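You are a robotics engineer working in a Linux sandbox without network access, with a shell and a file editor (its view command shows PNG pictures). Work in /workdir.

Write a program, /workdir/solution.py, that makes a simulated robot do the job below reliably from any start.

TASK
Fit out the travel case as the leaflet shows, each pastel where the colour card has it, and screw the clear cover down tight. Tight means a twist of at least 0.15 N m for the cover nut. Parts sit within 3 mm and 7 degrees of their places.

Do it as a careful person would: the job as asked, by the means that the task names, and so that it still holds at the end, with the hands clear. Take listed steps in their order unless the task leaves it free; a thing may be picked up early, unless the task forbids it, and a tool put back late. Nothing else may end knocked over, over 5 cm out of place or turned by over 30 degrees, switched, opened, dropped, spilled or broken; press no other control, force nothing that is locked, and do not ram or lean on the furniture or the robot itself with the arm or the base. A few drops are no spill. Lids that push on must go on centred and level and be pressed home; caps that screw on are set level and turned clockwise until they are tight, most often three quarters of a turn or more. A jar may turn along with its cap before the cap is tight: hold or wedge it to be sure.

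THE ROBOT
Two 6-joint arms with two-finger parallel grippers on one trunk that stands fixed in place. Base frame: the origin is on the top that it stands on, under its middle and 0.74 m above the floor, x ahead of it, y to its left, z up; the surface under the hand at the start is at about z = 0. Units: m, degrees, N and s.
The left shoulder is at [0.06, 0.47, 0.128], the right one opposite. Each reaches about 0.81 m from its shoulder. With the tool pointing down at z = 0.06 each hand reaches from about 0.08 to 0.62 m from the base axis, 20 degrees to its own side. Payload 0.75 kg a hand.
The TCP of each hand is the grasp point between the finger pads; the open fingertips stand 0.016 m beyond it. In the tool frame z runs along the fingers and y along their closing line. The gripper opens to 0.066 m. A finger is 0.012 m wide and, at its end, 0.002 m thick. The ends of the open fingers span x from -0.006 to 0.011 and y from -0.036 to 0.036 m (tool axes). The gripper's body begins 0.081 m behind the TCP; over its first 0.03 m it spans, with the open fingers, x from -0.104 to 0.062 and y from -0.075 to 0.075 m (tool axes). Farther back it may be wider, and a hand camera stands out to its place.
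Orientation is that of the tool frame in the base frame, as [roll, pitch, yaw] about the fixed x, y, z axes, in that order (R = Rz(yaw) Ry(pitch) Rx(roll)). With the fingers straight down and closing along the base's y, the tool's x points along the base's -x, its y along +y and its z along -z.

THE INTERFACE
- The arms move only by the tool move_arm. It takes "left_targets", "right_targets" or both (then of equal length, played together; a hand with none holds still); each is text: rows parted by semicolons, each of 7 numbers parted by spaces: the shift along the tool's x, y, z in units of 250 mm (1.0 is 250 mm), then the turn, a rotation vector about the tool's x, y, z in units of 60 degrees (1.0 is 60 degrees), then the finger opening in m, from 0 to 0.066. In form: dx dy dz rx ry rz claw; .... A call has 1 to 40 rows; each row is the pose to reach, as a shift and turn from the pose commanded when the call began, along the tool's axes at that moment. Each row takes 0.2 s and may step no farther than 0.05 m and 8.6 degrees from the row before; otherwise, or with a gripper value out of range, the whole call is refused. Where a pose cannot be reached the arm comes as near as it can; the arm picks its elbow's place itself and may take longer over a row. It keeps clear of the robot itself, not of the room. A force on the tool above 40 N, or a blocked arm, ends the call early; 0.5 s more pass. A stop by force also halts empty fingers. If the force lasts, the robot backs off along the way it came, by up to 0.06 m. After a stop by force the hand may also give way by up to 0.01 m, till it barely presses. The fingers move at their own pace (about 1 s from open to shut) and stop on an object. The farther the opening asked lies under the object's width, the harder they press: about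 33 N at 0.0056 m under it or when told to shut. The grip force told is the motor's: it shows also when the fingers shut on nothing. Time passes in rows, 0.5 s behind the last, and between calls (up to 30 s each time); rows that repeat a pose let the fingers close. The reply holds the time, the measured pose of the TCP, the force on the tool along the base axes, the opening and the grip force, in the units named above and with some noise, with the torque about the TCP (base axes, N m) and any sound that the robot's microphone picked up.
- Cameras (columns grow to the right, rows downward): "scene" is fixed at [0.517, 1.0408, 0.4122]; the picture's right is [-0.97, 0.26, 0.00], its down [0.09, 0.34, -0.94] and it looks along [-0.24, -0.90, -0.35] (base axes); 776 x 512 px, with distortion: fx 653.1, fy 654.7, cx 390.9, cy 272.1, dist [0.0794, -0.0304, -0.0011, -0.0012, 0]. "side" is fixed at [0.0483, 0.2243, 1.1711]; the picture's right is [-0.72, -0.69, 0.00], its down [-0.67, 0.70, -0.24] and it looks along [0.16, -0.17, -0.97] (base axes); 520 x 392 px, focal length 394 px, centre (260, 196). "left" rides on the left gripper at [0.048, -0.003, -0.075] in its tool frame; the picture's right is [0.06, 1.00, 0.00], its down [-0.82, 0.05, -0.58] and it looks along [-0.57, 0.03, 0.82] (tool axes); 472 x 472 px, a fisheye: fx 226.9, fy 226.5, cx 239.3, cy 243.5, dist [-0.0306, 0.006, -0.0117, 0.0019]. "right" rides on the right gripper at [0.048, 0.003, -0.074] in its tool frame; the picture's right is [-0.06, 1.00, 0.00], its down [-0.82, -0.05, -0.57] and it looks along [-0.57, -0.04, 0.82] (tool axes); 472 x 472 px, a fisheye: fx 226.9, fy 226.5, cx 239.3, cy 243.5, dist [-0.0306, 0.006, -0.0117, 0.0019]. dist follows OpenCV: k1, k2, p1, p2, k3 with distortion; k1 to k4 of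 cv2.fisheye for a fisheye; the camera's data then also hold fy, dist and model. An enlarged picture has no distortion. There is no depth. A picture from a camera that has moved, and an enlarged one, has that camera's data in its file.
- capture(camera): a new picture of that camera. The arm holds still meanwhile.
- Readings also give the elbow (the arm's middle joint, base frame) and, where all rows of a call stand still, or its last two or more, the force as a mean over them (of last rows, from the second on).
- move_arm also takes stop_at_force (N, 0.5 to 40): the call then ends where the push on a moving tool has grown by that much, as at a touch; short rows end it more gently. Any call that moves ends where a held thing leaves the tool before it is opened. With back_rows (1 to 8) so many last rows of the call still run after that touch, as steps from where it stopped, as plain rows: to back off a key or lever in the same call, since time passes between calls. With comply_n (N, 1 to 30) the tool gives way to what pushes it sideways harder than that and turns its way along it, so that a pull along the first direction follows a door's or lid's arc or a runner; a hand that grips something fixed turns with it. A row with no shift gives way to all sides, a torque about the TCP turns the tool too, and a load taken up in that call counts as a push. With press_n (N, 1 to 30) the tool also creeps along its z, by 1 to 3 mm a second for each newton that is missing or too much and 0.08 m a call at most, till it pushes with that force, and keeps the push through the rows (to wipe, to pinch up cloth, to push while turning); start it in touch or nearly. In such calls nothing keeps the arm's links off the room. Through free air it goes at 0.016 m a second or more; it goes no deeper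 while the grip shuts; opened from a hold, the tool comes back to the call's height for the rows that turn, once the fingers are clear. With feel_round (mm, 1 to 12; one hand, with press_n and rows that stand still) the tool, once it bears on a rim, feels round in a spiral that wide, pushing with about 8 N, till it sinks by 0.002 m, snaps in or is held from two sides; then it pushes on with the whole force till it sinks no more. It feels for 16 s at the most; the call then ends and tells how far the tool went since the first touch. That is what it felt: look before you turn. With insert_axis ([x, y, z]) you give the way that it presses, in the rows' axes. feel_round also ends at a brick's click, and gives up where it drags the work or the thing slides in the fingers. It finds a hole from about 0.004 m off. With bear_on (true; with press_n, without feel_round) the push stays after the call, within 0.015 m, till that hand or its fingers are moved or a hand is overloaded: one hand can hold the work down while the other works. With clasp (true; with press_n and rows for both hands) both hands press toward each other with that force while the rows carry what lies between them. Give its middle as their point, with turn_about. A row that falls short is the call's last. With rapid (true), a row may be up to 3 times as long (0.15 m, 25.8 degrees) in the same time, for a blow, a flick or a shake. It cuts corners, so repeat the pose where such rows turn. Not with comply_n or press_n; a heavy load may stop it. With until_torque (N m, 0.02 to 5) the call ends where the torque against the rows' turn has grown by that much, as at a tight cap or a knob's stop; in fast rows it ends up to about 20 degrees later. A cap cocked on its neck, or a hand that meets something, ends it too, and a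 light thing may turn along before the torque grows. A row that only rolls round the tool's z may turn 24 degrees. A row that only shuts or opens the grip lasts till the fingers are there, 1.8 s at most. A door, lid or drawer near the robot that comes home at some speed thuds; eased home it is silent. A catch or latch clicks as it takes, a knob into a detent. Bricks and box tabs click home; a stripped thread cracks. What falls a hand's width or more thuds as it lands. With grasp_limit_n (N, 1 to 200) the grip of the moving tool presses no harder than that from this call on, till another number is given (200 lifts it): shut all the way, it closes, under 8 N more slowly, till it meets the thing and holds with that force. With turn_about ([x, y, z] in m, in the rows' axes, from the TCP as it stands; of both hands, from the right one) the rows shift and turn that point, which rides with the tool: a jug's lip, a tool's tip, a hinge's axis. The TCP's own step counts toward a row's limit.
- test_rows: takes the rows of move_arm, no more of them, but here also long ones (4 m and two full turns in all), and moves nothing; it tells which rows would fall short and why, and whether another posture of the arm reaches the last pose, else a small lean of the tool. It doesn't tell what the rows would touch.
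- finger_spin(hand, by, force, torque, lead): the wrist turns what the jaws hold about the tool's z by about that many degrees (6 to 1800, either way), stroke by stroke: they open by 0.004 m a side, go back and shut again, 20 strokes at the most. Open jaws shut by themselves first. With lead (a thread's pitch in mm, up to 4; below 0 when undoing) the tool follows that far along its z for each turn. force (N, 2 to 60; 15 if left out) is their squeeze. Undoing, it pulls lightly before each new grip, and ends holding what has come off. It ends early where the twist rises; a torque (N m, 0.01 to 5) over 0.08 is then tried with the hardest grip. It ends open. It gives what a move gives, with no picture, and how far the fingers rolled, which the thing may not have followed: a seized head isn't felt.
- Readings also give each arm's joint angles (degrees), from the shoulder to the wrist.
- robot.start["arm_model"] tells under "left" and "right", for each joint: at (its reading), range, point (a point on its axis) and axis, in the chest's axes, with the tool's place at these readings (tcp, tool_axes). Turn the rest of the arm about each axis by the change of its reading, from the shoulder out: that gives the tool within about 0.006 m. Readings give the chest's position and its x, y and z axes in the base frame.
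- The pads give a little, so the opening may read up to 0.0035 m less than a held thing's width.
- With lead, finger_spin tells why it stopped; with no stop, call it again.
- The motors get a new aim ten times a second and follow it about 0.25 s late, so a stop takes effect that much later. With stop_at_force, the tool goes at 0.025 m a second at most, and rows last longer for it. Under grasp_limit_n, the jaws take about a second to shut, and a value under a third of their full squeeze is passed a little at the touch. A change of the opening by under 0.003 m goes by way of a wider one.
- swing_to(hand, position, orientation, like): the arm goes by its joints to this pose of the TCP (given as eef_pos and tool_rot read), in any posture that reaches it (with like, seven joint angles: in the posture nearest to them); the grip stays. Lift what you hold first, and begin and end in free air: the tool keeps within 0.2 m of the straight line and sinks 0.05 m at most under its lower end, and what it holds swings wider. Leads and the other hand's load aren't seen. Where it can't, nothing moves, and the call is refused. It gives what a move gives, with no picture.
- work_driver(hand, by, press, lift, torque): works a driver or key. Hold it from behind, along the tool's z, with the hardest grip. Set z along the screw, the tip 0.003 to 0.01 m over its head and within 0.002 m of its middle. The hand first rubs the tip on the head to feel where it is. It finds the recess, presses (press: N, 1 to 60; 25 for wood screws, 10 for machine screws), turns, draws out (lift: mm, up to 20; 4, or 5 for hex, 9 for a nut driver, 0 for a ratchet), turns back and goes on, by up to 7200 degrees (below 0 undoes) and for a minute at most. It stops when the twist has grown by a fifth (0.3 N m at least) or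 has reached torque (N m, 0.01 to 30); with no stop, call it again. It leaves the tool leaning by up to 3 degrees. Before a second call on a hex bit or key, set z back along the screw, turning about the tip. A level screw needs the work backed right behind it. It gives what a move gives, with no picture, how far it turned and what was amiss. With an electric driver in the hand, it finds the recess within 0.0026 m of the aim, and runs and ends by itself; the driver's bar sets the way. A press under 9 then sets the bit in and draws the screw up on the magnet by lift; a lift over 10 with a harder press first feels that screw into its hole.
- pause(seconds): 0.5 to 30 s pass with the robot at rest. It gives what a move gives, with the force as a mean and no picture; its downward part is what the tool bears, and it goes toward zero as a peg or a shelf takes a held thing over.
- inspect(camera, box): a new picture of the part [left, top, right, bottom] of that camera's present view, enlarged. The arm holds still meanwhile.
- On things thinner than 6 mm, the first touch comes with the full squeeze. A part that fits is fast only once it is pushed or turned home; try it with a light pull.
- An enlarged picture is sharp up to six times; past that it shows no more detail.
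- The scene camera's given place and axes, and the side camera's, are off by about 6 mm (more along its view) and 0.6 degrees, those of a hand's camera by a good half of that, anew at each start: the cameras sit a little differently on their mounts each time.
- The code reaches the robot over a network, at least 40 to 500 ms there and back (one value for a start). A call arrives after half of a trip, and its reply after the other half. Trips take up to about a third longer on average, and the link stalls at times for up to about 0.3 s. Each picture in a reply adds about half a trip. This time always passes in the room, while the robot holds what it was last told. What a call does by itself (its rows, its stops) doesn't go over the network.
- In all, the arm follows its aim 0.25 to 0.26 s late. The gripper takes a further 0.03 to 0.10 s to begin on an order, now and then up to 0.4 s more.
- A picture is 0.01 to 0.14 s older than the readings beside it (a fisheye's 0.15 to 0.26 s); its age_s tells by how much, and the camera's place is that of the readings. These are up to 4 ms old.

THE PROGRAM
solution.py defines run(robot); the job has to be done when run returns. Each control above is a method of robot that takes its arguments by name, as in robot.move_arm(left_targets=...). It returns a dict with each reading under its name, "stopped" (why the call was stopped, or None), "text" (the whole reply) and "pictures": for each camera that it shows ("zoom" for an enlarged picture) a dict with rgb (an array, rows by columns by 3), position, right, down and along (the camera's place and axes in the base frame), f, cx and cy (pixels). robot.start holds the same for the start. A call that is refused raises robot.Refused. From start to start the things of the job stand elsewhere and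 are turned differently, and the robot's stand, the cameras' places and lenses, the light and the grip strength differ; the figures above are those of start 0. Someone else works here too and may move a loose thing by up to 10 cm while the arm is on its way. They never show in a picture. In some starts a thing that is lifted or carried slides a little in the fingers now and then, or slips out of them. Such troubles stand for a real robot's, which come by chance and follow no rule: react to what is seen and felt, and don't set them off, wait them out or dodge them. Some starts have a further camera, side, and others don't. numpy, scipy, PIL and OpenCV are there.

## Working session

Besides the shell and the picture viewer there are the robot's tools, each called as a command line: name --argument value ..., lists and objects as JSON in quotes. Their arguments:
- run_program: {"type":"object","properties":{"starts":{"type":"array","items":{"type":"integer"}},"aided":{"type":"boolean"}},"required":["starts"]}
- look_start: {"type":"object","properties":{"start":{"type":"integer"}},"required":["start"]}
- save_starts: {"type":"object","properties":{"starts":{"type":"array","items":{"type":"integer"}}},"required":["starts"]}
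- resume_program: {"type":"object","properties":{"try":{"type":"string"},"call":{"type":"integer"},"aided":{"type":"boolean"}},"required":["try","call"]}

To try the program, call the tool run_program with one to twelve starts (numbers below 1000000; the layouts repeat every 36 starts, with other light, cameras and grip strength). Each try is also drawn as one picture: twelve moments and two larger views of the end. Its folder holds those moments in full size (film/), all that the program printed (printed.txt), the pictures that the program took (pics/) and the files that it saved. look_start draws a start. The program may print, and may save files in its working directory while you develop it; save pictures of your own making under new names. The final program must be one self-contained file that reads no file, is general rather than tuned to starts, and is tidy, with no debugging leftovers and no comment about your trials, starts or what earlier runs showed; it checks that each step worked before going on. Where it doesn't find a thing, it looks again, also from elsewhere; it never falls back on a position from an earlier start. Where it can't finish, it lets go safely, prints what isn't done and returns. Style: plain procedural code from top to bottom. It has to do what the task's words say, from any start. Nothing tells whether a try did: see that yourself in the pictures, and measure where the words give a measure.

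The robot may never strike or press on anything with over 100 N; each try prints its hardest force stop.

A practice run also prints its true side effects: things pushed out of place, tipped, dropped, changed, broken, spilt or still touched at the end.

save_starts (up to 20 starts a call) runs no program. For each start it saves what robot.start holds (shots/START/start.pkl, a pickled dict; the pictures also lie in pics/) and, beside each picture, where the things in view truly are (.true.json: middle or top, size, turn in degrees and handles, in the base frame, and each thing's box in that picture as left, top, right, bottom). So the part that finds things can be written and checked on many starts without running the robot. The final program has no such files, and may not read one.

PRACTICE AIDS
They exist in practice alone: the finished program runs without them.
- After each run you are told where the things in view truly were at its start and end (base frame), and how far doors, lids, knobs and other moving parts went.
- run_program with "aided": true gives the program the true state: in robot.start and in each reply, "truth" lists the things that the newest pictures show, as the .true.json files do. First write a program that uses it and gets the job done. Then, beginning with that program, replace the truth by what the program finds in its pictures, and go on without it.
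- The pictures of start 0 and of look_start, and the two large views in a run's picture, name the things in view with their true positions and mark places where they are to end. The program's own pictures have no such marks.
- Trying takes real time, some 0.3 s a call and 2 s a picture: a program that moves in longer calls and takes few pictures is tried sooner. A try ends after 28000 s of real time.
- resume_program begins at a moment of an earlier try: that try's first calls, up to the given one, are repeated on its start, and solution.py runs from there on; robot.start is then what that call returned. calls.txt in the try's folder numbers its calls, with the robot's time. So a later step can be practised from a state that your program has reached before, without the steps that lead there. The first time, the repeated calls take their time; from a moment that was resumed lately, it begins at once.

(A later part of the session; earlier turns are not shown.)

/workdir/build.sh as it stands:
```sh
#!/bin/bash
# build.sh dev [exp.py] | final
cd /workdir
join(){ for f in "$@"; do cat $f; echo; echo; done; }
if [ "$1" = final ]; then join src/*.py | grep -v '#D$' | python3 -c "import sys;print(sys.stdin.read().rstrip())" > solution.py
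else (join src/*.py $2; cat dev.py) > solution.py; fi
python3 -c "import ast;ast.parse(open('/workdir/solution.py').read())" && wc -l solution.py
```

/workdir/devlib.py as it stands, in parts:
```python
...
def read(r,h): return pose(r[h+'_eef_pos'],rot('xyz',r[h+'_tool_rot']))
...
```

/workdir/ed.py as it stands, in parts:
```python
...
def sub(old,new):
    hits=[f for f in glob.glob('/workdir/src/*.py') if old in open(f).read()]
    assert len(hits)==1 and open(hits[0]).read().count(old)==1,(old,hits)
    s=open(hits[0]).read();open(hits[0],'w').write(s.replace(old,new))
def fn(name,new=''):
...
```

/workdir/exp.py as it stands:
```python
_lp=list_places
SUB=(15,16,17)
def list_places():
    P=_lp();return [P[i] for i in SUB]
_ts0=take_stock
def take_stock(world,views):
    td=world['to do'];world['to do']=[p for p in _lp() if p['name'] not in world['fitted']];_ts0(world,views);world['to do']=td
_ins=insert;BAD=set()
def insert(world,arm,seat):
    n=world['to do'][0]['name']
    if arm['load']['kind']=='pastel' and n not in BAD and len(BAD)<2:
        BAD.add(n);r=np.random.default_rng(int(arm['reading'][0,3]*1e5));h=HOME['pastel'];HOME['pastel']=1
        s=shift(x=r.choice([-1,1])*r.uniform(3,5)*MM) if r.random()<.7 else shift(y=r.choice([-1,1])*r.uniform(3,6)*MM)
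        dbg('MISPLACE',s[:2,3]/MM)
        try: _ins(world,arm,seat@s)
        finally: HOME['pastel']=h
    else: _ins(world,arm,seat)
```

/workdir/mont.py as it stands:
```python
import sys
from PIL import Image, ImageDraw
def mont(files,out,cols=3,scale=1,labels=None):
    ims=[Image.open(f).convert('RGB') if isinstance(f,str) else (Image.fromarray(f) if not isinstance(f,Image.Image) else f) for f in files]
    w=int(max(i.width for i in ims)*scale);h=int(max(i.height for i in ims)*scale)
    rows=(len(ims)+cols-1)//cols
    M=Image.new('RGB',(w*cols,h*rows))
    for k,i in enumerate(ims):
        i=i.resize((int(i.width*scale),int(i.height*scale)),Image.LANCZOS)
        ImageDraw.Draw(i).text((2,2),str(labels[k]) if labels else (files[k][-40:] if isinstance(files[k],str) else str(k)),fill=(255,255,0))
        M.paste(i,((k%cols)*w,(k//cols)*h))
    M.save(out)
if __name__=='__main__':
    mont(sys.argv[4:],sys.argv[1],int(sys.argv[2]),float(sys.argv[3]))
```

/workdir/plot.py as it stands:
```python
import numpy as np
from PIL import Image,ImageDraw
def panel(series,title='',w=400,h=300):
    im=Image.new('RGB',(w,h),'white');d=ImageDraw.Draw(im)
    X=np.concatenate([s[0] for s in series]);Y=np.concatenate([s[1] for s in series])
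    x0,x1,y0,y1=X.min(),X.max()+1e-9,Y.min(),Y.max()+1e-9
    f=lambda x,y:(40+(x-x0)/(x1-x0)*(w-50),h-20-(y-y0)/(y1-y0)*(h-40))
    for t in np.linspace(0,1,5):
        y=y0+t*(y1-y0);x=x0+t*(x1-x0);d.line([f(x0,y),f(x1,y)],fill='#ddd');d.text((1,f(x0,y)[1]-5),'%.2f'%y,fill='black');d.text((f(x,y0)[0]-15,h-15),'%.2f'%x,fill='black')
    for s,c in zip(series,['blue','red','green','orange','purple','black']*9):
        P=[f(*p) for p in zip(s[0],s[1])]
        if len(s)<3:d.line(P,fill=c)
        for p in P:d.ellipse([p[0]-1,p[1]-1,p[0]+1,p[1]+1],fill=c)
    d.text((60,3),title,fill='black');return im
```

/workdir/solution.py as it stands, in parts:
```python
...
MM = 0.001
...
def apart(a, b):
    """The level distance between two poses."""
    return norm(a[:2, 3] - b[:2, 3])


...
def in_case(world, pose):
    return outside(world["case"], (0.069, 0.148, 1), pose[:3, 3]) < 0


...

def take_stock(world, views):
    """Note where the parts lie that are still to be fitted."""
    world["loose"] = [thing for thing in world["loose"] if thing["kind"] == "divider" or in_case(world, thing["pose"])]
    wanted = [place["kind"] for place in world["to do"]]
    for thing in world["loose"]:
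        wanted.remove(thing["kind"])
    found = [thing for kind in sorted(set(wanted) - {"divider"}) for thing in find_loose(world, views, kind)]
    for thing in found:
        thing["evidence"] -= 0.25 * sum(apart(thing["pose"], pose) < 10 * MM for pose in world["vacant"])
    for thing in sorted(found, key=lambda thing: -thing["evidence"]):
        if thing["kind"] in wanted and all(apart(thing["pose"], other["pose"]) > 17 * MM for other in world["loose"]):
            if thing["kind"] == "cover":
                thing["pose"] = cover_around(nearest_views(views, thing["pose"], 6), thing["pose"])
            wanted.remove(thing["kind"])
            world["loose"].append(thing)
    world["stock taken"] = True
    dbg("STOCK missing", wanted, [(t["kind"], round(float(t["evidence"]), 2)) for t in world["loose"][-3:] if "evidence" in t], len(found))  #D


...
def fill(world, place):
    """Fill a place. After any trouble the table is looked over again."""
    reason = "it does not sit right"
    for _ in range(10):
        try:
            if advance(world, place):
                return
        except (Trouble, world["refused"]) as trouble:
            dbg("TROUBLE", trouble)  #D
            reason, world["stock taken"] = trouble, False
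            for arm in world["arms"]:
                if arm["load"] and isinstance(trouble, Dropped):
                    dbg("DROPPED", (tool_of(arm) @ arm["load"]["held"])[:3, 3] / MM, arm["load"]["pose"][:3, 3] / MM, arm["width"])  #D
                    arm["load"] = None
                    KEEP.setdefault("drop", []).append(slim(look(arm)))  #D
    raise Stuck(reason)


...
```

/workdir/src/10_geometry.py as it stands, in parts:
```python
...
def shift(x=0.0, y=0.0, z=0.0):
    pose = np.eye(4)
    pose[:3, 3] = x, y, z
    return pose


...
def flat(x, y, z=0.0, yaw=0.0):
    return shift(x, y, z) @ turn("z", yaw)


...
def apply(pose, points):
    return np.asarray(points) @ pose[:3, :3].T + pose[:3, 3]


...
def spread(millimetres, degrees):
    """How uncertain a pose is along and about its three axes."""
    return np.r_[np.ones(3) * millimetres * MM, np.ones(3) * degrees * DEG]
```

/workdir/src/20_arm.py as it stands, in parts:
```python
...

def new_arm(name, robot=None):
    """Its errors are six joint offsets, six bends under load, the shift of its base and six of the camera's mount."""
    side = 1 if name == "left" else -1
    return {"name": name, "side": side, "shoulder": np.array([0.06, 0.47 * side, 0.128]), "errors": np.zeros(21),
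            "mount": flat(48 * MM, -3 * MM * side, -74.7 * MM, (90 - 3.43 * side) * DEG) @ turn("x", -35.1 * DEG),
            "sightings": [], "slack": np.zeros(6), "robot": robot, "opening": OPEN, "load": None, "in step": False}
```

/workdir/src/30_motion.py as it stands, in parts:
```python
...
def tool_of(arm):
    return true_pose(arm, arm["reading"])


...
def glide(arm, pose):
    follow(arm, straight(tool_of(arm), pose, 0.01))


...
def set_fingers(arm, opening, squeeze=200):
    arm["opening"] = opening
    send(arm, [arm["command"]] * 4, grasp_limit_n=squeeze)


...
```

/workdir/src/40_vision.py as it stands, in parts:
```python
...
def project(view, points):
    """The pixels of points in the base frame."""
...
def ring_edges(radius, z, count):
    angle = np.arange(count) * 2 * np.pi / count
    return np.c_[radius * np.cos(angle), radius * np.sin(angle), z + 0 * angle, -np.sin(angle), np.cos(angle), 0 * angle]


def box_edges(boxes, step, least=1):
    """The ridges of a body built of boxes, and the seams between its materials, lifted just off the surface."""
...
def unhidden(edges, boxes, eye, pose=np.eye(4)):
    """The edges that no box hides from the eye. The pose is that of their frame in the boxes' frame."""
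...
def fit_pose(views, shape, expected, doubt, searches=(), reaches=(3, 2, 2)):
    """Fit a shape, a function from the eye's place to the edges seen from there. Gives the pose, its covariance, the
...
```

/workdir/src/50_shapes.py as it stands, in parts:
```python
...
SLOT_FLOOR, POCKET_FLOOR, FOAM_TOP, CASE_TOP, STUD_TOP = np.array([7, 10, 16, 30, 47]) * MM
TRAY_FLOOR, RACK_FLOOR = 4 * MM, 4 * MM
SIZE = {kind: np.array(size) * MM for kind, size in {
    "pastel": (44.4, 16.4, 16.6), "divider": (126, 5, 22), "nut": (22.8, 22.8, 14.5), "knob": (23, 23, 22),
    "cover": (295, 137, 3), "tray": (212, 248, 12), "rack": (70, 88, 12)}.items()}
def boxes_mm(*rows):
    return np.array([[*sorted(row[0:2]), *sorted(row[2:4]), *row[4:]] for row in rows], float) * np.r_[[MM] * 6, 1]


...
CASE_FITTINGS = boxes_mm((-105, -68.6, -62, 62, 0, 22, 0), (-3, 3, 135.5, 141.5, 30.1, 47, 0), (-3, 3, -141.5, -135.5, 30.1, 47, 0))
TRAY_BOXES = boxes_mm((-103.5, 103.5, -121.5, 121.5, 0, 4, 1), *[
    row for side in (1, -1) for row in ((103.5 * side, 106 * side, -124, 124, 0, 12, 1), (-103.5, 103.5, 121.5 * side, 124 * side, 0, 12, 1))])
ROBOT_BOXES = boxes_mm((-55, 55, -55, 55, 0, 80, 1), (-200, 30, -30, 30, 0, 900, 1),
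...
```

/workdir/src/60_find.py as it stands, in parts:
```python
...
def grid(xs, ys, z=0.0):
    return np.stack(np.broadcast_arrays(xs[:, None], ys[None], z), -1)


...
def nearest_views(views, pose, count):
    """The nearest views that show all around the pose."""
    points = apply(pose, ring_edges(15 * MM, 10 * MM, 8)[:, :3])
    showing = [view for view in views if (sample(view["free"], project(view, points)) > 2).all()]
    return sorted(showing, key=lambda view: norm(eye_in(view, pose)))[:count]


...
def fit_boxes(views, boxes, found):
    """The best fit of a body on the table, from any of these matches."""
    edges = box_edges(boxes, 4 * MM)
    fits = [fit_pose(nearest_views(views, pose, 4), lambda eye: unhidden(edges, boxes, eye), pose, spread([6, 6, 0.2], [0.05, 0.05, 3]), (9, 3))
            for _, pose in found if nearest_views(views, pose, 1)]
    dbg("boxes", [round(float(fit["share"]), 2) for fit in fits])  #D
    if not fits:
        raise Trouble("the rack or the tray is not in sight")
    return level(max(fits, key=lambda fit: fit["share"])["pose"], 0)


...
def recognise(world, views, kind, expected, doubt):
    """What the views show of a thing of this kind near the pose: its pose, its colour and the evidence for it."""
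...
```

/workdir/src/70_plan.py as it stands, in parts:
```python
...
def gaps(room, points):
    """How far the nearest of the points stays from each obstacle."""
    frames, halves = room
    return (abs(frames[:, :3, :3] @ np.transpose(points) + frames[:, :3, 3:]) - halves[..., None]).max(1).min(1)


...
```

```bash
cd /workdir && cat src/70_plan.py src/80_handle.py; cat exp3.py
```

```text
# ---------------------------------------------------------------- choosing grips and ways

JOINT_RANGE = np.array([[-125, -35, 15, -100, 15, -166], [125, 77, 152, 100, 121, 166]]) * DEG
PAD = np.array([3.8, 0, 12]) * MM


def obstacles(world, moving=None):
    """All that is known to stand in the room, the table first, as the frames and half sizes of boxes."""
    bodies = [(world["case"], np.concatenate([CASE_BOXES, CASE_FITTINGS, *world["fitted"].values()])), (np.eye(4), ROBOT_BOXES),
              (world["rack"], solid("rack")), (world["tray"], TRAY_BOXES)]
    bodies += [(pose, np.array([[0, height + 0.01, -width / 2 - 0.008, width / 2 + 0.008, -0.1, 0.004]])) for pose, width, height in world["boards"]]
    bodies += [(thing["pose"], solid(thing["kind"])) for thing in world["loose"] if thing is not moving]
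    frames = [inv(pose @ shift(*(box[0:6:2] + box[1:6:2]) / 2)) for pose, boxes in bodies for box in boxes]
    return np.array(frames), np.concatenate([(boxes[:, 1:6:2] - boxes[:, 0:6:2]) / 2 for _, boxes in bodies])


def gaps(room, points):
    """How far the nearest of the points stays from each obstacle."""
    frames, halves = room
    return (abs(frames[:, :3, :3] @ np.transpose(points) + frames[:, :3, 3:]) - halves[..., None]).max(1).min(1)


def grips(kind):
    """The ways to hold a thing: the tool's pose in the thing's frame, the width held, the opening before, a cost and
    whether it can be fitted like that. Where room is short, the fingers may come at a pastel askew and turn it as they shut."""
    length, width, _ = SIZE[MARK[kind]]
    yaws = {"pastel": (0, 90, 180, 270), "divider": (0, 180), "cover": (75, 105, 255, 285), "nut": range(0, 360, 30)}[kind]
    tips = {"pastel": (8.5, 13), "divider": (11.5,), "cover": (6,), "nut": (4,)}[kind]
    found = []
    for yaw, lean, tip in itertools.product(yaws, np.arange(-30, 41, 10) * DEG, tips):
        across = length if yaw % 180 else width
        height = (tip + 4 * np.cos(lean) + 5.6 * abs(np.sin(lean))) * MM
        tool = down(0, 0, height, yaw * DEG, lean) @ shift(*-PAD * [kind != "nut", 1, 1])
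        grip = {"tool": tool, "approach": tool, "width": across, "opening": across + 11 * MM,
                "cost": (4 if lean > 0 else 16) * lean ** 2 + 6 * (tip > tips[0]) + 2 * (across > width),
                "fits": across == width and not (kind == "nut" and lean)}
        skews = (-35, -20, 20, 35) if kind == "pastel" and across == width and tip == tips[0] else ()
        found += [grip] + [{**grip, "approach": turn("z", skew * DEG) @ tool, "opening": across + (11 + 0.35 * abs(skew)) * MM,
                            "cost": grip["cost"] + abs(skew) / 4, "fits": False} for skew in skews]
    return found


def strain(arm, tool):
    """How awkward it is for the arm to come down to this pose; infinite where it can't, or would lie across the trunk."""
    wrist = tool[:3, 3] - HAND * tool[:3, 2]
    if norm(wrist - arm["shoulder"]) > UPPER_ARM + FOREARM or wrist[0] < 0.085 and wrist[1] * arm["side"] < 0:
        return np.inf
    q = np.array([joints(arm, shift(z=lift) @ tool) for lift in (0, max(TRAVEL_HEIGHT - tool[2, 3], 0))])
    if (q < JOINT_RANGE[0]).any() or (q > JOINT_RANGE[1]).any():
        return np.inf
    return 8 * max(0.95 - q[0, 2], 0) ** 2 + q[0, 3] ** 2 + 0.05 * q[0, 5] ** 2


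def within_reach(arm, tool):
    """The pose, drawn toward the shoulder as far as needed."""
    x, y, z = tool[:3, 3] - HAND * tool[:3, 2] - arm["shoulder"]
    excess = max(1 - np.sqrt(0.585 ** 2 - z ** 2) / np.hypot(x, y), 0)
    return shift(-excess * x, -excess * y) @ tool


def effort(room, arm, tool, opening):
    """The cost of having the tool at this pose, with the fingers so wide."""
    cost = strain(arm, tool)
    if cost == np.inf:
        return cost
    gap = gaps(room, apply(tool, np.concatenate(hand_bodies(opening)))).min()
    return cost + np.interp(gap / MM, (-1, 0, 2, 6), (20, 8, 0.6, 0), left=np.inf)


def holds(world, room, kind, pose):
    """Each arm and grip that can hold a thing at this pose, with its cost, the easiest first."""
    found = [(grip["cost"] + effort(room, arm, pose @ grip["approach"], grip["opening"]), arm, grip)
             for grip in grips(kind) for arm in world["arms"]]
    return sorted((hold for hold in found if hold[0] < np.inf), key=lambda hold: hold[0])


def direct_move(room, firsts, goals):
    """The cheapest way to one of the goals in one grip: its cost, the arm, the grip and the goal."""
    moves = [(cost + effort(room, arm, goal @ grip["tool"], grip["opening"]), arm, grip, goal) for cost, arm, grip in firsts for goal in goals]
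    return min(moves, key=lambda move: move[0], default=[np.inf])


def move_by_table(room, firsts, lasts):
    """The first half of the cheapest way on which the thing is laid on the table and taken up anew."""
    spots = [point for point in grid(np.arange(0.09, 0.46, 0.025), np.arange(-0.4, 0.41, 0.025)).reshape(-1, 3) if gaps(room, [point])[1:].min() > 0.034]
    spots = sorted(spots, key=lambda point: norm(point - [0.2, 0, 0]))[:50]
    moves = []
    for point, yaw in itertools.product(spots, np.arange(0, 360, 30) * DEG):
        spot = flat(*point, yaw)
        halves = [min(((cost + strain(arm, spot @ grip["tool"]), arm, grip) for cost, arm, grip in options[:8]), key=lambda half: half[0], default=[np.inf])
                  for options in (firsts, lasts)]
        moves.append((halves[0][0] + halves[1][0], spot, halves))
    for cost, spot, halves in sorted(moves, key=lambda move: move[0]):
        if cost < np.inf and all(effort(room, arm, spot @ grip["tool"], grip["opening"]) < strain(arm, spot @ grip["tool"]) + 0.4 for _, arm, grip in halves):
            return cost, *halves[0][1:], spot
    return [np.inf]


def way_through(arm, poses):
    """Poses from each of these to the next, by the joints but at a steadily changing height."""
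    way = []
    for start, end in zip(poses, poses[1:]):
        leg = by_joints(arm, start, end, 0.032)
        way += [shift(z=z - pose[2, 3]) @ pose for pose, z in zip(leg, np.linspace(start[2, 3], end[2, 3], len(leg) + 1)[1:])]
    return way


def other_arm(world, arm):
    return next(other for other in world["arms"] if other is not arm)


def resting_pose(arm):
    return down(0.33, 0.45 * arm["side"], 0.23, 0, -10 * DEG)


def park(arm):
    if apart(tool_of(arm), resting_pose(arm)) > 0.03 or tool_of(arm)[2, 3] < 0.2:
        rise(arm)
        aside = max(0.25, tool_of(arm)[1, 3] * arm["side"])
        follow(arm, way_through(arm, [tool_of(arm), down(0.3, aside * arm["side"], 0.2), resting_pose(arm)]))


def draw_clear(world, arm):
    """Carry what the hand holds low over the table, to the nearest spot where it can rise clear of the arm's base."""
    thing = arm["load"]
    room, points = obstacles(world), points_on(thing["kind"], np.eye(4))
    start = level(thing["pose"], thing["pose"][2, 3] + 20 * MM)

    def merit(end):
        low, high = (min(gaps(room, apply(pose, points)).min() for pose in way)
                     for way in (straight(start, end, 0.02, 10), [shift(z=z) @ end for z in (0.03, 0.06)]))
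        return 3 * min(low, 5 * MM) + min(high, 20 * MM) - 0.1 * apart(start, end) - 0.01 * abs(yaw_of(inv(start) @ end))

    moves = itertools.product(np.arange(-20, 101, 20) * MM, np.arange(-100, 101, 25) * MM, np.arange(-60, 61, 20) * DEG)
    end = max((shift(x, y) @ start @ turn("z", yaw) for x, y, yaw in moves), key=merit)
    dbg("draw clear", (end - start)[:2, 3] / MM, round(yaw_of(inv(start) @ end) / DEG), round(merit(end) / MM))  #D
    way = straight(tool_of(arm) @ thing["held"], start, 7 * MM) + straight(start, end, 0.01, 4)
    follow(arm, [pose @ inv(thing["held"]) for pose in way])
    thing["pose"] = shift(z=-20 * MM) @ end


def travel(world, arm, tool):
    """Rise, cross over on the clearest way and come down to the pose, with the other arm out of the way."""
    park(other_arm(world, arm))
    rise(arm)
    room, points = obstacles(world), np.concatenate(hand_bodies(arm["opening"]))
    if arm["load"]:
        points = np.r_[points, points_on(arm["load"]["kind"], arm["load"]["held"])]
    start, end = raised(tool_of(arm)), raised(tool)
    detours = [[down(x, y * arm["side"], z, yaw_of(pose) + np.pi) for pose in (start, end)]
               for x, y, z in ((0.36, 0.2, 0.1), (0.25, 0.15, 0.1), (0.33, 0.33, 0.1), (0.3, 0.2, 0.16), (0.13, 0.24, 0.1))]
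    best = -np.inf, []
    for detour in [[]] + detours:
        way = way_through(arm, [start, *detour, end])
        gap = min((gaps(room, apply(pose, points)).min() for pose in way[:-1]), default=1)
        best = max(best, (gap, way), key=lambda entry: entry[0])
        if gap > 8 * MM:
            break
    dbg("travel", arm["name"], "gap", round(best[0] / MM), len(detour), len(best[1]))  #D
    if best[0] < -3 * MM:
        raise Trouble("there is no clear way")
    follow(arm, best[1] + [end] + straight(end, tool, 0.012))
# ---------------------------------------------------------------- measuring a part from close by

def look_at(world, arm, thing):
    """Find the thing's pose anew from above it."""
    view = look(arm)
    seen = recognise(world, [view], thing["kind"], thing["pose"], spread([4, 4, 0.7], [0.3, 0.3, 3 if thing["kind"] == "divider" else 8]))
    if seen["evidence"] < 0.55:
        world["vacant"].append(thing["pose"])
        raise Trouble(f"the {thing['kind']} is not where it was")
    if thing["kind"] == "cover":
        seen["pose"] = flat(*seen["pose"][:3, 3], yaw_of(thing["pose"]))
    thing.update(seen)


def zoom_in(view, kind, pose):
    size = SIZE[MARK[kind]]
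    return look_closely(view, apply(pose, size * [0, 0, 0.7]), 0.5 * size[0] + 10 * MM)


def case_as_seen(world, view, kind, pose):
    """The case's pose in a view in which a part at this pose hides some of it."""
    seen = sight_case(world, masked(view, [points_on(MARK[kind], pose)]), world["case"], spread(2, 0.5), (4,))
    return world["case"] if seen is None else seen


def side_view(world, arm, case, pose):
    """What the other hand sees of the divider that this one holds at the pose. The case's edges place its camera."""
    other = other_arm(world, arm)
    other["opening"] = OPEN
    post = within_reach(other, down(pose[0, 3], pose[1, 3] + 0.28 * other["side"], 0.15, -90 * DEG * other["side"], 15 * DEG))
    follow(other, way_through(other, [tool_of(other), post]))
    view = look_closely(look(other), np.r_[case[0, 3], pose[1, 3], CASE_TOP], 0.085)
    view = masked(view, [apply(tool_of(arm), body) for body in hand_bodies(arm["width"])])
    fit = fit_pose([masked(view, [points_on("divider", pose)])], case_shape(world), case, spread(2, 0.3), (14, 4))
    dbg_fit("sidecase", [view], case_shape(world), fit, case)  #D
    return [{**view, "camera": case @ inv(fit["pose"]) @ view["camera"]}] if fit["share"] > 0.4 else []


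def fit_load(arm, view, more=()):
    """Find how the thing lies in the fingers, between which it can slide and swivel."""
    thing = arm["load"]
    kind, expected = thing["kind"], view["tool"] @ thing["gripped"]
    closing = abs(thing["gripped"][1, :3])
    if kind == "pastel":
        views, searches, doubt = [view], (15, 5), spread(2.5 - 2.2 * closing, 0.4 + 1.6 * closing)
    else:
        views, searches = [zoom_in(view, kind, expected), *more], (48, 14, 5)
        doubt = spread([4, 0.1, 3], [0.05, 5, 0.3]) if kind == "divider" else spread(2.5 - 2 * closing, 1.5 + 3 * closing)
    fit = fit_pose(views, SHAPE[kind], expected, doubt, searches)
    for view in views: dbg_fit("held " + kind, [view], SHAPE[kind], fit, expected)  #D
    if fit["share"] > 0.4:
        thing["held"] = inv(tool_of(arm)) @ fit["pose"]


def resting_poses(kind):
    """How a thing may come to rest at its seat: home, or with an end or a side or all of it on the rim."""
    rows = {"pastel": [(4, 0, 3.4, 0, 8), (7, 0, 3.4, 0, 8), (10, 0, 3.4, 0, 8), (0, 3, 3.5, 26, 0), (0, 6, 6, 0, 0)],
            "divider": [(0, 0, 6, 0, 5), (2, 0, 11.5, 0, 10.5), (0, 2, 23, 0, 0)],
            "cover": [(0, 0, 8.5, 0, 3.5), (2, 0, 17, 0, 0)], "nut": [(0, 0, z, 0, 0) for z in (3, 6, 14)]}[kind]
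    middle = shift(z=SIZE[kind][2] / 2)
    return [np.eye(4)] + [middle @ twist(spread([side * x, side * y, z], [side * roll, -side * pitch, 0])) @ inv(middle)
                          for x, y, z, roll, pitch in rows for side in (1, -1)]


def look_at_seat(world, arm, thing, seat):
    """Find the pose of a thing that was set on its seat, from above and then aslant across its length, which tells
    heights. The case's edges place the camera while no cover lies on them. Gives the shift and the turn from the seat."""
    kind, goal = thing["kind"], world["case"] @ seat
    views = [look(arm)]
    arm["opening"], yaw = OPEN, -90 * DEG * arm["side"] * (kind == "divider")
    travel(world, arm, within_reach(arm, flat(*goal[:2, 3], 0, yaw) @ down(-0.03, 0, TRAVEL_HEIGHT, 0, 20 * DEG)))
    views.append(look(arm))
    if kind != "nut":
        views = [{**view, "camera": world["case"] @ inv(case_as_seen(world, view, kind, goal)) @ view["camera"]} for view in views]
    boxes = np.concatenate([CASE_BOXES, *world["fitted"].values()])
    fits = [fit_pose(views, lambda eye: unhidden(SHAPE[kind](eye), boxes, eye, seat @ rest), goal @ rest, spread(1, 1.2), (4,))
            for rest in resting_poses(kind)]
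    fit = max(fits, key=lambda fit: fit["share"])
    for view in views: dbg_fit("seated " + kind + str([round(float(f["share"]), 2) for f in (fits[0], max(fits[1:], key=lambda f: f["share"]))]), [view], SHAPE[kind], fit, goal)  #D
    if fit["share"] < 0.45:
        raise Trouble(f"the {kind} is not at its place")
    thing["pose"] = fit["pose"]
    dbg("SEAT", kind, round(fit["share"], 2), untwist(inv(goal) @ fit["pose"]) * U)  #D
    return np.split(untwist(inv(goal) @ fit["pose"]), 2)


# ---------------------------------------------------------------- taking up and setting down

SQUEEZE = {"divider": 200, "pastel": 14, "cover": 200, "nut": 20}
ENTRY = {"divider": 23 * MM, "pastel": 6 * MM, "cover": 17 * MM, "nut": 14 * MM}
PLAY = {"divider": 0.6 * MM, "pastel": 1.2 * MM, "cover": 1.2 * MM, "nut": 0.8 * MM}
HOME = {"divider": 8 * MM, "pastel": 4 * MM, "cover": 5 * MM, "nut": 9.5 * MM}
HOVER = {"divider": 36 * MM, "pastel": 25 * MM, "cover": 31 * MM, "nut": 28 * MM}


def take_off_list(things, thing):
    things[:] = [other for other in things if other is not thing]


def reach_around(arm, thing, grip):
    arm["opening"] = grip["opening"]
    glide(arm, shift(z=22 * MM) @ thing["pose"] @ grip["approach"])
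    if lower(arm, inv(grip["approach"]), thing["pose"], 10 * MM, 4 * MM) > 3 * MM:
        raise Trouble(f"the fingers don't get around the {thing['kind']}")


def take_up(world, arm, thing, grip):
    kind, held = thing["kind"], inv(grip["tool"])
    reach_around(arm, thing, grip)
    set_fingers(arm, 0, SQUEEZE[kind])
    dbg("width", arm["width"])  #D
    if not -4 * MM < arm["width"] - grip["width"] < 2 * MM or arm["width"] < 2 * MM:
        set_fingers(arm, min(max(grip["opening"], arm["width"] + 6 * MM), OPEN))
        world["vacant"].append(thing["pose"])
        raise Trouble(f"the fingers missed the {kind}")
    take_off_list(world["loose"], thing)
    arm["load"] = thing
    held[[0, 2], 3] = (inv(tool_of(arm)) @ thing["pose"])[[0, 2], 3]
    thing.update(gripped=held, held=held, grip=grip)
    if in_case(world, thing["pose"]):
        lift_out(arm, ENTRY[kind])
    elif kind == "cover":
        draw_clear(world, arm)


def let_go(world, arm):
    thing, arm["load"] = arm["load"], None
    thing["pose"] = tool_of(arm) @ thing["held"]
    world["loose"].append(thing)
    set_fingers(arm, thing["grip"]["opening"])
    rise(arm)


def lay_down(world, arm, spot):
    """Lay what the hand holds on the table."""
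    thing = arm["load"]
    travel(world, arm, shift(z=18 * MM) @ spot @ inv(thing["held"]))
    if thing["kind"] != "divider":
        fit_load(arm, look(arm))
    lower(arm, thing["held"], spot, 2 * MM, 3 * MM)
    let_go(world, arm)
    thing["pose"] = level(thing["pose"], spot[2, 3])


def insert(world, arm, seat):
    """Line up what the hand holds with its seat, a pose in the case's frame, and lower it home."""
    thing = arm["load"]
    kind, goal = thing["kind"], world["case"] @ seat
    for _ in range(3 if kind == "pastel" else 6):
        travel(world, arm, shift(z=HOVER[kind]) @ goal @ inv(thing["held"]))
        view, pose = look(arm), tool_of(arm) @ thing["held"]
        case = case_as_seen(world, view, kind, pose)
        fit_load(arm, view, side_view(world, arm, case, pose) if kind == "divider" else [])
        goal = case @ seat
        off = untwist(inv(goal) @ tool_of(arm) @ thing["held"])
        dbg("line up", off * U)  #D
        if norm(off[3:5]) > 3 * DEG:
            continue
        left = lower(arm, thing["held"], goal, ENTRY[kind], PLAY[kind], SIZE[kind][0])
        dbg("LEFT", kind, round(left / MM, 1))  #D
        if left < HOME[kind] and (kind != "nut" or left > 2 * MM):
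            return
        lift_out(arm, ENTRY[kind] - left)
    raise Trouble(f"the {kind} does not go home")


# ---------------------------------------------------------------- screwing

PITCH, STROKE_END, TIGHT = 1 * MM, 155 * DEG, 0.15
AROUND_NUT = SIZE["nut"][0] + 14 * MM


def shut_on_nut(arm, squeeze):
    set_fingers(arm, 0, squeeze)
    if arm["width"] < SIZE["nut"][0] - 3 * MM:
        raise Trouble("the fingers missed the nut")
    return tool_of(arm)


def tighten(arm, centre):
    """Turn a snug nut on in small steps, gripping it hard anew as the fingers slip, well past the twist that is asked,
    as the readings are rough. Gives the twist, beyond the wrist's own friction, that it bore in three readings."""
    idle, twists = [], [0, 0]
    for along_pads in np.array([2.5, 0, -0.5, 1, 0, -0.5]) * MM:
        steer(arm, shift(*-along_pads * tool_of(arm)[:3, 0]) @ centre)
        for _ in range(2):
            roll(arm, 4 * DEG, 5)
            idle.append(arm["twist"])
        start = shut_on_nut(arm, 200)
        for _ in range(10):
            roll(arm, 4 * DEG, 5)
            twists.append(arm["twist"])
            borne = sorted(twists)[-3] - np.mean(idle)
            if borne > 1.7 * TIGHT or apart(tool_of(arm), start) > 3 * MM:
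                break
        dbg("TWISTS", LOG[-1][2][arm["name"] + "_grasp_force"], round(borne, 2), round(tool_of(arm)[2, 3] / MM, 1), (inv(tool_of(arm)) @ centre)[:2, 3] / MM, round(np.mean(idle), 2), np.array(twists[-1 - _:]) - np.mean(idle))  #D
        set_fingers(arm, AROUND_NUT)
        if not 0.6 * TIGHT < borne < 1.7 * TIGHT:
            break
    return borne


def turn_home(arm, centre):
    """Turn the nut between the fingers down, stroke by stroke, and tighten it once it seems snug. Tells whether it got tight."""
    for stroke in range(12):
        shut_on_nut(arm, SQUEEZE["nut"])
        by = STROKE_END - joints(arm, arm["reading"])[5]
        try:
            roll(arm, by, 8.4, PITCH * by / (2 * np.pi), until_torque=0.1)
            centre, snug = level(tool_of(arm), centre[2, 3]), stroke > 8
        except Trouble:
            snug = True
        dbg("stroke", tool_of(arm)[:3, 3] / MM, arm["width"], arm["twist"], arm["push"])  #D
        relief = 0.5 * MM * max(arm["push"], 0)
        set_fingers(arm, AROUND_NUT)
        if snug:
            steer(arm, centre)
        roll(arm, -STROKE_END - joints(arm, arm["reading"])[5], 22, -relief)
        if snug and tighten(arm, centre) > 1.3 * TIGHT:
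            return True
        steer(arm, centre)
    return False


def screw_down(world, arm, seat):
    """Screw down the nut that the hand has set on its stud, with the fingertips well above the cover. Tells whether it
    was felt to be tight and seen to lie on the cover."""
    nut, arm["load"] = arm["load"], None
    hold = world["case"] @ seat @ shift(z=4 * MM)
    tool = hold @ nut["grip"]["tool"]
    for attempt in range(3):
        if attempt:
            reach_around(arm, {**nut, "pose": hold}, nut["grip"])
        try:
            tight = turn_home(arm, level(tool_of(arm), tool[2, 3]))
        except Trouble:
            tight = False
            set_fingers(arm, AROUND_NUT)
        travel(world, arm, raised(tool))
        off, _ = look_at_seat(world, arm, nut, seat)
        if norm(off[:2]) > 4 * MM:
            raise Trouble("the nut is not on its stud")
        if tight and off[2] < 3.2 * MM:
            return True
    return False
def run(robot):
    world = {"arms": [new_arm(name, robot) for name in ("left", "right")], "to do": list_places(), "fitted": {}, "vacant": [], "refused": robot.Refused}
    for arm in world["arms"]: note(arm, robot.start);lose_step(arm)
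    for arm in world["arms"][::-1]: swing(arm, resting_pose(arm))
    take_stock(world, survey(world))
    for place in world['to do'][:3]:
        thing = min(choices(world, place), key=lambda thing: apart(thing["pose"], world["case"] @ place["seat"]))
        arm, grip, goal, last = plan(world, thing, place)
        arm["opening"] = .04
        try:
            travel(world, arm, raised(thing["pose"] @ grip["approach"], 0.075));look_at(world, arm, thing);take_up(world, arm, thing, grip)
            rise(arm);arm['load']=None;set_fingers(arm,.009);set_fingers(arm,OPEN);look(arm)
        except Trouble as e: dbg('TROUBLE',e)
    take_stock(world,look_around(world))
```

```bash
cd /workdir && grep -H DROPPED runs/*/dbg.txt | cut -c1-200; cat lib.py; cat dev.py; cat sum.sh; cat ed.py
```

```text
runs/023_start11/dbg.txt:650 DROPPED the pastel slipped out of the fingers [513.24  51.06  61.8 ] [513.87  51.36   0.2 ] 0.0205
runs/023_start11/dbg.txt:751 DROPPED the cover slipped out of the fingers [311.5  529.67  19.55] [292.11 504.69   0.45] 0.0
runs/023_start13/dbg.txt:719 DROPPED the nut slipped out of the fingers [152.68 237.27  64.04] [150.84 239.04  -0.72] 0.0
runs/023_start4/dbg.txt:297 DROPPED the pastel slipped out of the fingers [ 585.18 -259.24   59.84] [ 586.1  -258.34   -2.  ] 0.0205
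runs/023_start7/dbg.txt:416 DROPPED the pastel slipped out of the fingers [548.19 -68.89  60.5 ] [548.94 -68.29  -0.91] 0.0197
runs/024_start24/dbg.txt:923 DROPPED [105.23 222.32  55.91] [104.42 224.51  -0.23] 0.0
runs/025_start4/dbg.txt:222 DROPPED [303.6  109.51  62.9 ] [303.69 109.06  13.8 ] 0.0
runs/026_start22/dbg.txt:330 DROPPED [113.96 -26.3   66.62] [115.01 -25.04  -0.36] 0.0
runs/029_start42/dbg.txt:511 DROPPED [ 266.47 -399.38   60.81] [ 264.91 -399.6     2.35] 0.0203
runs/029_start42/dbg.txt:651 DROPPED [301.32 277.09  66.2 ] [302.79 275.25   0.41] 0.0062
import pickle,sys,glob,time,os
sys.path.insert(0,'/workdir')
for _f in sorted(glob.glob('/workdir/src/*.py')): exec(compile(open(_f).read(),_f,'exec'))
from plot import panel
from mont import mont
np.set_printoptions(precision=2,suppress=True,linewidth=200)
U=np.array([1e3]*3+[180/np.pi]*3)
def overlay(view,items,z=2,crop=None):
    im=cv2.resize(view['rgb'],None,fx=z,fy=z,interpolation=cv2.INTER_CUBIC)
    fr=cv2.resize(view['free'],None,fx=z,fy=z)>0.5
    im[fr^ndimage.binary_erosion(fr)]=(255,0,255)
    for (pts),c in zip(items,[(0,255,0),(255,0,0),(0,255,255),(255,255,0)]*20):
        for u in (project(view,pts)+.5)*z:
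            if 0<=u[0]<im.shape[1] and 0<=u[1]<im.shape[0]: im[int(u[1]),int(u[0])]=c
    if crop is not None:
        c=(project(view,np.array([crop[0]]))[0]+.5)*z;return cv2.getRectSubPix(im,(crop[1],crop[1]),(float(int(c[0]))+.5,float(int(c[1]))+.5))
    return im
def shp(view,shape,pose): return apply(pose,shape(eye_in(view,pose))[:,:3])
def rd(r,h):
    T=shift(*r[h+'_eef_pos']);T[:3,:3]=Rotation.from_euler('xyz',r[h+'_tool_rot'],degrees=True).as_matrix();return T
def dbg(*a):
    if VERB[0]: print(*a)
VERB=[0];DBG=[]
def dbg_fit(name,views,shape,fit,expected):
    DBG.append((views[-1],fit,shape));dbg('fit',name,fit['count'],round(fit['share'],2),untwist(inv(expected)@fit['pose'])*U)
def loadfits(d):
    F,K=pickle.load(open(d+'/fits.pkl','rb'))
    return [(n,{**v,'free':cv2.distanceTransform(np.unpackbits(fr)[:v['rgb'][...,0].size].reshape(v['rgb'].shape[:2]),cv2.DIST_L2,3),'image':cv2.GaussianBlur(np.float32(v['rgb']),(0,0),.6)},P,T,*X) for n,v,fr,P,T,*X in F],K
def ray(v,u):
    x,y=(u[0]-v['cx'])/v['f'],(u[1]-v['cy'])/v.get('fy',v['f'])
    if v.get('model')=='fisheye': x,y=cv2.fisheye.undistortPoints(np.array([[[x,y]]],float),np.eye(3),np.array(v['dist'],float))[0,0]
    d=v['camera'][:3,:3]@[x,y,1];return v['camera'][:3,3],d/norm(d)
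def tri(obs):
    R=[ray(v,u) for v,u in obs];A=[np.eye(3)-np.outer(d,d) for o,d in R];P=np.linalg.solve(sum(A),sum(a@o for a,(o,d) in zip(A,R)));return P,[round(norm(a@(P-o))*1e3,2) for a,(o,d) in zip(A,R)]
def onz(v,u,z):
    o,d=ray(v,u);return o+d*(z-o[2])/d[2]
def fat(w,v):
    a=w['arms'][v['hand']=='right'];a['reading'],a['width']=v['reading'],v['opening'];return new_view(a,v,v['aim'])
def loadworld(s):
    d=sorted(glob.glob('/workdir/runs/01[56]_start%d'%s))[0];_,K=pickle.load(open(d+'/fits.pkl','rb'));w=K['world']
    return w,[fat(w,v) for v in K['views']],[(t,fat(w,v)) for t,v in K['close']]
SS=(0,1,3,4,5,15,17,18,24,27,31,34)
N='red orange yellow blue purple pink brown green teal black grey white'.split()
_lw=loadworld
def loadworld(s):
    w,V,C=_lw(s);w.update(pickle.load(open('/workdir/WW.pkl','rb'))[s]);return w,V,C
def plain(v):
    rgb=v['rgb'];rows,columns=np.indices(rgb.shape[:2]);field=np.pad(np.ones_like(rows)[1:-1,1:-1],1)>0
    if v.get('model')=='fisheye': field&=(np.hypot(columns-v['cx'],rows-v['cy'])<1.04*v['f'])&(rows<.87*len(rgb))
    return masked({**v,'free':field,'image':cv2.GaussianBlur(np.float32(rgb),(0,0),.6)},[apply(v['tool'],b) for b in finger_bodies(v['opening'])])
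def stretch(im):
    im=np.float32(im);g=im.mean(2);m=g>.5*np.percentile(g,80);lo,hi=np.percentile(g[m],[1,99]);return np.uint8(np.clip((im-im[m].mean(0)+g[m].mean()-lo)/(hi-lo+8)*220+20,0,255))
class Refused(Exception): pass
class Lazy:
    def __init__(s,F): s.F=F
    def __len__(s): return len(s.F)
    def __getitem__(s,i):
        n,v,fr,P,T,*X=s.F[i]
        return (n,{**v,'free':cv2.distanceTransform(np.unpackbits(fr)[:v['rgb'][...,0].size].reshape(v['rgb'].shape[:2]),cv2.DIST_L2,3),'image':cv2.GaussianBlur(np.float32(v['rgb']),(0,0),.6)},P,T,*X)
def loadfits(d):
    F,K=pickle.load(open(d+'/fits.pkl','rb'));return Lazy(F),K


import pickle, time, traceback
LOG=[];TXT=[];FITS=[];KEEP={}
np.set_printoptions(precision=2,suppress=True,linewidth=200)
U=np.array([1e3]*3+[180/np.pi]*3)
def dbg(*a): TXT.append('%d '%(len(LOG)-1)+' '.join(str(x) for x in a))
def dbg_fit(name,views,shape,fit,expected):
    dbg('fit#%d'%len(FITS),name,fit['count'],round(fit['share'],2),untwist(inv(expected)@fit['pose'])*U)
    v=views[-1]
    FITS.append((name,{k:x for k,x in v.items() if k in('rgb','f','fy','cx','cy','dist','model','camera','tool')},np.packbits(v['free']>0),apply(fit['pose'],shape(eye_in(v,fit['pose']))[:,:3]).astype(np.float32),fit['pose'],expected))
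class Spy:
    def __init__(s,r): s.r=r;s.start=r.start;s.Refused=r.Refused;LOG.append(('start',{},r.start))
    def __getattr__(s,n):
        def f(**k):
            try: x=getattr(s.r,n)(**k)
            except s.Refused as e: LOG.append((n,k,str(e)));dbg('REFUSED',n,e);raise
            LOG.append((n,k,{a:b for a,b in x.items() if a!='pictures'}))
            if x.get('stopped'): dbg('STOPPED',x['stopped'])
            for a in x:
                if 'sound' in a or 'hear' in a: dbg('SOUND',a,x[a])
            return x
        return f
_run=run
_ts=take_stock
def slim(v): return {**{k:x for k,x in v.items() if k not in('image','free','field','arm')},'hand':v['arm']['name']}
def take_stock(world,views):
    import copy
    KEEP.setdefault('stock',[]).append((copy.deepcopy({**world,'arms':[{**a,'robot':None} for a in world['arms']]}),[slim(v) for v in views]));_ts(world,views)
def run(robot):
    t=time.time()
    try: _run(Spy(robot))
    except Exception: dbg(traceback.format_exc());raise
    finally:
        dbg('real time',round(time.time()-t),'cpu',round(time.process_time()))
        pickle.dump(LOG,open('log.pkl','wb'));pickle.dump((FITS,KEEP),open('fits.pkl','wb'));open('dbg.txt','w').write('\n'.join(TXT)+'\n')
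#!/bin/bash
for d in /workdir/runs/$1_start*/; do echo "== $(basename $d) $(tail -1 $d/dbg.txt) lineups $(grep -c 'line up' $d/dbg.txt) $(cut -c1-90 $d/printed.txt)"; grep "TROUBLE\|DROPPED\|Error\|REFUSED" $d/dbg.txt | tr -s ' ' | cut -c1-110 | head -${2:-6}; done
import re,glob
def sub(old,new):
    hits=[f for f in glob.glob('/workdir/src/*.py') if old in open(f).read()]
    assert len(hits)==1 and open(hits[0]).read().count(old)==1,(old,hits)
    s=open(hits[0]).read();open(hits[0],'w').write(s.replace(old,new))
def fn(name,new=''):
    "replace (or delete) a top-level function"
    for f in glob.glob('/workdir/src/*.py'):
        s=open(f).read();m=re.search(r'^def %s\(.*?(?=^\S|\Z)'%name,s.replace('def %s('%name,'def %s('%name),re.S|re.M)
        if m:
            tail='\n\n\n' if m.end()<len(s) else '\n'
            out=s[:m.start()]+(new.strip('\n')+tail if new else '')+s[m.end():]
            open(f,'w').write(out.rstrip('\n')+'\n');return
    raise KeyError(name)
```

```bash
cd /workdir && python3 - <<'E'
from ed import *
sub('''def take_stock(world, views):
    """Note where the parts lie that are still to be fitted."""
    world["loose"] = [thing for thing in world["loose"] if thing["kind"] == "divider" or in_case(world, thing["pose"])]
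''','''def misses(world, thing):
    """How often a hand has come to the thing's spot in vain."""
    return sum(apart(thing["pose"], pose) < 10 * MM for pose in world["vacant"])


def take_stock(world, views):
    """Note where the parts lie that are still to be fitted."""
    world["loose"] = [thing for thing in world["loose"]
                      if (thing["kind"] == "divider" or in_case(world, thing["pose"])) and misses(world, thing) < 4]
''')
sub('''0.25 * sum(apart(thing["pose"], pose) < 10 * MM for pose in world["vacant"])
    for thing in sorted''','''0.25 * misses(world, thing)
    for thing in sorted''')
sub('''                    arm["load"] = None
                    KEEP''','''                    world["loose"].append(arm["load"])
                    arm["load"] = None
                    KEEP''')
E
./build.sh final && python3 -m pyflakes solution.py 2>&1 | head; grep -n "dbg\|KEEP\|LOG\|#D" solution.py; python3 - <<'E'
import ast,re
s=open('/workdir/solution.py').read();t=ast.parse(s)
names=[n.name for n in t.body if isinstance(n,(ast.FunctionDef,ast.ClassDef))]+[x.id for n in t.body if isinstance(n,ast.Assign) for x in ast.walk(n.targets[0]) if isinstance(x,ast.Name)]
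for n in names:
    if len(re.findall(r'\b%s\b'%n,s))<2: print('unused',n)
for f in ast.walk(t):
    if isinstance(f,ast.FunctionDef):
        st={x.id for x in ast.walk(f) if isinstance(x,ast.Name) and isinstance(x.ctx,ast.Store)}|{a.arg for a in f.args.args}
        ld={x.id for x in ast.walk(f) if isinstance(x,ast.Name) and isinstance(x.ctx,ast.Load)}
        if st-ld-{'_'}: print(f.name,st-ld)
print(max(map(len,s.splitlines())), sum(len(l)>140 for l in s.splitlines()))
E
```

```text
1498 solution.py
python3.13: No module named pyflakes
unused wrap
unused run
unused FOAM_TOP
unused STUD_TOP
recognise {'world'}
158 13
```

```bash
cd /workdir && grep -n "def misses\|def wrap\|FOAM_TOP\|STUD_TOP\|recognise(" src/*.py; awk 'length>140{print FILENAME":"FNR": "$0}' solution.py
```

```text
src/10_geometry.py:50:def wrap(angle, period=2 * np.pi):
src/50_shapes.py:7:SLOT_FLOOR, POCKET_FLOOR, FOAM_TOP, CASE_TOP, STUD_TOP = np.array([7, 10, 16, 30, 47]) * MM
src/60_find.py:219:def recognise(world, views, kind, expected, doubt):
src/60_find.py:239:            thing = recognise(world, nearest_views(views, pose, 2), kind, level(pose, floor_under(world, pose)), spread([3, 3, 1], [0.1, 0.1, 8]))
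src/75_survey.py:47:def misses(world, thing):
src/80_handle.py:6:    seen = recognise(world, [view], thing["kind"], thing["pose"], spread([4, 4, 0.7], [0.3, 0.3, 3 if thing["kind"] == "divider" else 8]))
solution.py:507:     row for side in (1, -1) for row in ((103.5 * side, 106 * side, -124, 124, 0, 12, 1), (-103.5, 103.5, 121.5 * side, 124 * side, 0, 12, 1))])
solution.py:510:                        *[(-150, 60 + x, y - width, y + width, 33, 170, 1) for y in (470, -470) for x, width in ring_edges(114, 0, 24)[1:6, :2]])
solution.py:512:     (-35, 35, -76, 76, -130, -78, 1), (-118, -35, -28, 28, -135, -80, 1), (35, 66, -25, 25, -120, -62, 1), (-35, 35, -35, 35, -235, -130, 1))]
solution.py:721:     corners = ring_edges(1.04 * x, 0, 8)[:, :3] if x == y else np.array([[x, y, 0], [0, y, 0], [-x, y, 0], [-x, -y, 0], [0, -y, 0], [x, -y, 0]])
solution.py:747:     around = project(view, apply(pose, np.concatenate([ring_edges(1, 0, 40)[:, :3] * (SIZE[kind] / 2 + gap) for gap in (0.022, 0.03, 0.04)])))
solution.py:851:     fits = [fit_pose(nearest_views(views, pose, 4), lambda eye: unhidden(edges, boxes, eye), pose, spread([6, 6, 0.2], [0.05, 0.05, 3]), (9, 3))
solution.py:911:             thing = recognise(world, nearest_views(views, pose, 2), kind, level(pose, floor_under(world, pose)), spread([3, 3, 1], [0.1, 0.1, 8]))
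solution.py:926:     bodies += [(pose, np.array([[0, height + 0.01, -width / 2 - 0.008, width / 2 + 0.008, -0.1, 0.004]])) for pose, width, height in world["boards"]]
solution.py:994:     moves = [(cost + effort(room, arm, goal @ grip["tool"], grip["opening"]), arm, grip, goal) for cost, arm, grip in firsts for goal in goals]
solution.py:1000:     spots = [point for point in grid(np.arange(0.09, 0.46, 0.025), np.arange(-0.4, 0.41, 0.025)).reshape(-1, 3) if gaps(room, [point])[1:].min() > 0.034]
solution.py:1005:         halves = [min(((cost + strain(arm, spot @ grip["tool"]), arm, grip) for cost, arm, grip in options[:8]), key=lambda half: half[0], default=[np.inf])
solution.py:1009:         if cost < np.inf and all(effort(room, arm, spot @ grip["tool"], grip["opening"]) < strain(arm, spot @ grip["tool"]) + 0.4 for _, arm, grip in halves):
solution.py:1401:     places += [{"kind": "pastel", "name": f"pastel {k % 3 + 1} of bay {k // 3 + 1}", "seat": flat(x, y, POCKET_FLOOR, np.pi / 2), "field": k}
```

```bash
cd /workdir && python3 - <<'E'
from ed import *
fn('wrap')
sub('SLOT_FLOOR, POCKET_FLOOR, FOAM_TOP, CASE_TOP, STUD_TOP = np.array([7, 10, 16, 30, 47]) * MM\n\nTRAY_FLOOR, RACK_FLOOR = 4 * MM, 4 * MM','TRAY_FLOOR, RACK_FLOOR, SLOT_FLOOR, POCKET_FLOOR, CASE_TOP = np.array([4, 4, 7, 10, 30]) * MM')
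sub('def recognise(world, views,','def recognise(views,')
sub('thing = recognise(world, nearest_views','thing = recognise(nearest_views')
sub('seen = recognise(world, [view]','seen = recognise([view]')
sub('''TRAY_BOXES = boxes_mm((-103.5, 103.5, -121.5, 121.5, 0, 4, 1), *[
    row for side in (1, -1) for row in ((103.5 * side, 106 * side, -124, 124, 0, 12, 1), (-103.5, 103.5, 121.5 * side, 124 * side, 0, 12, 1))])''',
'''TRAY_BOXES = boxes_mm((-103.5, 103.5, -121.5, 121.5, 0, 4, 1), (103.5, 106, -124, 124, 0, 12, 1), (-103.5, 103.5, 121.5, 124, 0, 12, 1),
                      (-106, -103.5, -124, 124, 0, 12, 1), (-103.5, 103.5, -124, -121.5, 0, 12, 1))''')
sub('''33, 170, 1) for y in (470, -470) for x, width in''','''33, 170, 1)
                         for y in (470, -470) for x, width in''')
sub('''    (-35, 35, -76, 76, -130, -78, 1), (-118, -35, -28, 28, -135, -80, 1), (35,''','''    (-35, 35, -76, 76, -130, -78, 1), (-118, -35, -28, 28, -135, -80, 1),
    (35,''')
sub('''    corners = ring_edges(1.04 * x, 0, 8)[:, :3] if x == y else np.array([[x, y, 0], [0, y, 0], [-x, y, 0], [-x, -y, 0], [0, -y, 0], [x, -y, 0]])
''','''    rectangle = np.array([[x, y, 0], [0, y, 0], [-x, y, 0], [-x, -y, 0], [0, -y, 0], [x, -y, 0]])
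    corners = ring_edges(1.04 * x, 0, 8)[:, :3] if x == y else rectangle
''')
sub('''    around = project(view, apply(pose, np.concatenate([ring_edges(1, 0, 40)[:, :3] * (SIZE[kind] / 2 + gap) for gap in (0.022, 0.03, 0.04)])))
''','''    rings = [ring_edges(1, 0, 40)[:, :3] * (SIZE[kind] / 2 + gap) for gap in (0.022, 0.03, 0.04)]
    around = project(view, apply(pose, np.concatenate(rings)))
''')
sub('''    edges = box_edges(boxes, 4 * MM)
    fits = [fit_pose(nearest_views(views, pose, 4), lambda eye: unhidden(edges, boxes, eye), pose, spread([6, 6, 0.2], [0.05, 0.05, 3]), (9, 3))
''','''    edges, doubt = box_edges(boxes, 4 * MM), spread([6, 6, 0.2], [0.05, 0.05, 3])
    fits = [fit_pose(nearest_views(views, pose, 4), lambda eye: unhidden(edges, boxes, eye), pose, doubt, (9, 3))
''')
sub('''-0.1, 0.004]])) for pose, width, height in world["boards"]]''','''-0.1, 0.004]]))
               for pose, width, height in world["boards"]]''')
sub('''arm, grip, goal) for cost, arm, grip in firsts for goal in goals]''','''arm, grip, goal)
             for cost, arm, grip in firsts for goal in goals]''')
sub('''    spots = [point for point in grid(np.arange(0.09, 0.46, 0.025), np.arange(-0.4, 0.41, 0.025)).reshape(-1, 3) if gaps(room, [point])[1:].min() > 0.034]
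    spots = sorted(spots, key=lambda point: norm(point - [0.2, 0, 0]))[:50]
''','''    table = grid(np.arange(0.09, 0.46, 0.025), np.arange(-0.4, 0.41, 0.025)).reshape(-1, 3)
    spots = sorted((point for point in table if gaps(room, [point])[1:].min() > 0.034), key=lambda point: norm(point - [0.2, 0, 0]))[:50]
''')
sub('''in options[:8]), key=lambda half: half[0], default=[np.inf])
                  for options in (firsts, lasts)]''','''in options[:8]),
                      key=lambda half: half[0], default=[np.inf]) for options in (firsts, lasts)]''')
sub('''+ 0.4 for _, arm, grip in halves):''','''+ 0.4
                                 for _, arm, grip in halves):''')
sub('''    places += [{"kind": "pastel", "name": f"pastel {k % 3 + 1} of bay {k // 3 + 1}", "seat": flat(x, y, POCKET_FLOOR, np.pi / 2), "field": k}
               for k, (y, x)''','''    places += [{"kind": "pastel", "name": f"pastel {k % 3 + 1} of bay {k // 3 + 1}", "field": k,
                "seat": flat(x, y, POCKET_FLOOR, np.pi / 2)} for k, (y, x)''')
sub('def new_arm(name, robot=None):','def new_arm(name, robot):')
E
cat > exp4.py <<'E'
_lp=list_places
def list_places(): return _lp()[:3]
_tu=take_up;_n=[0]
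def take_up(world, arm, thing, grip):
    _tu(world,arm,thing,grip);_n[0]+=1
    if _n[0]==1+int(abs(world['case'][0,3])*1e5)%3:
        glide(arm,shift(z=.035)@tool_of(arm));l=arm['load'];arm['load']=None;set_fingers(arm,.009);arm['load']=l;set_fingers(arm,0)
E
./build.sh dev exp4.py
```

```text
1573 solution.py
```

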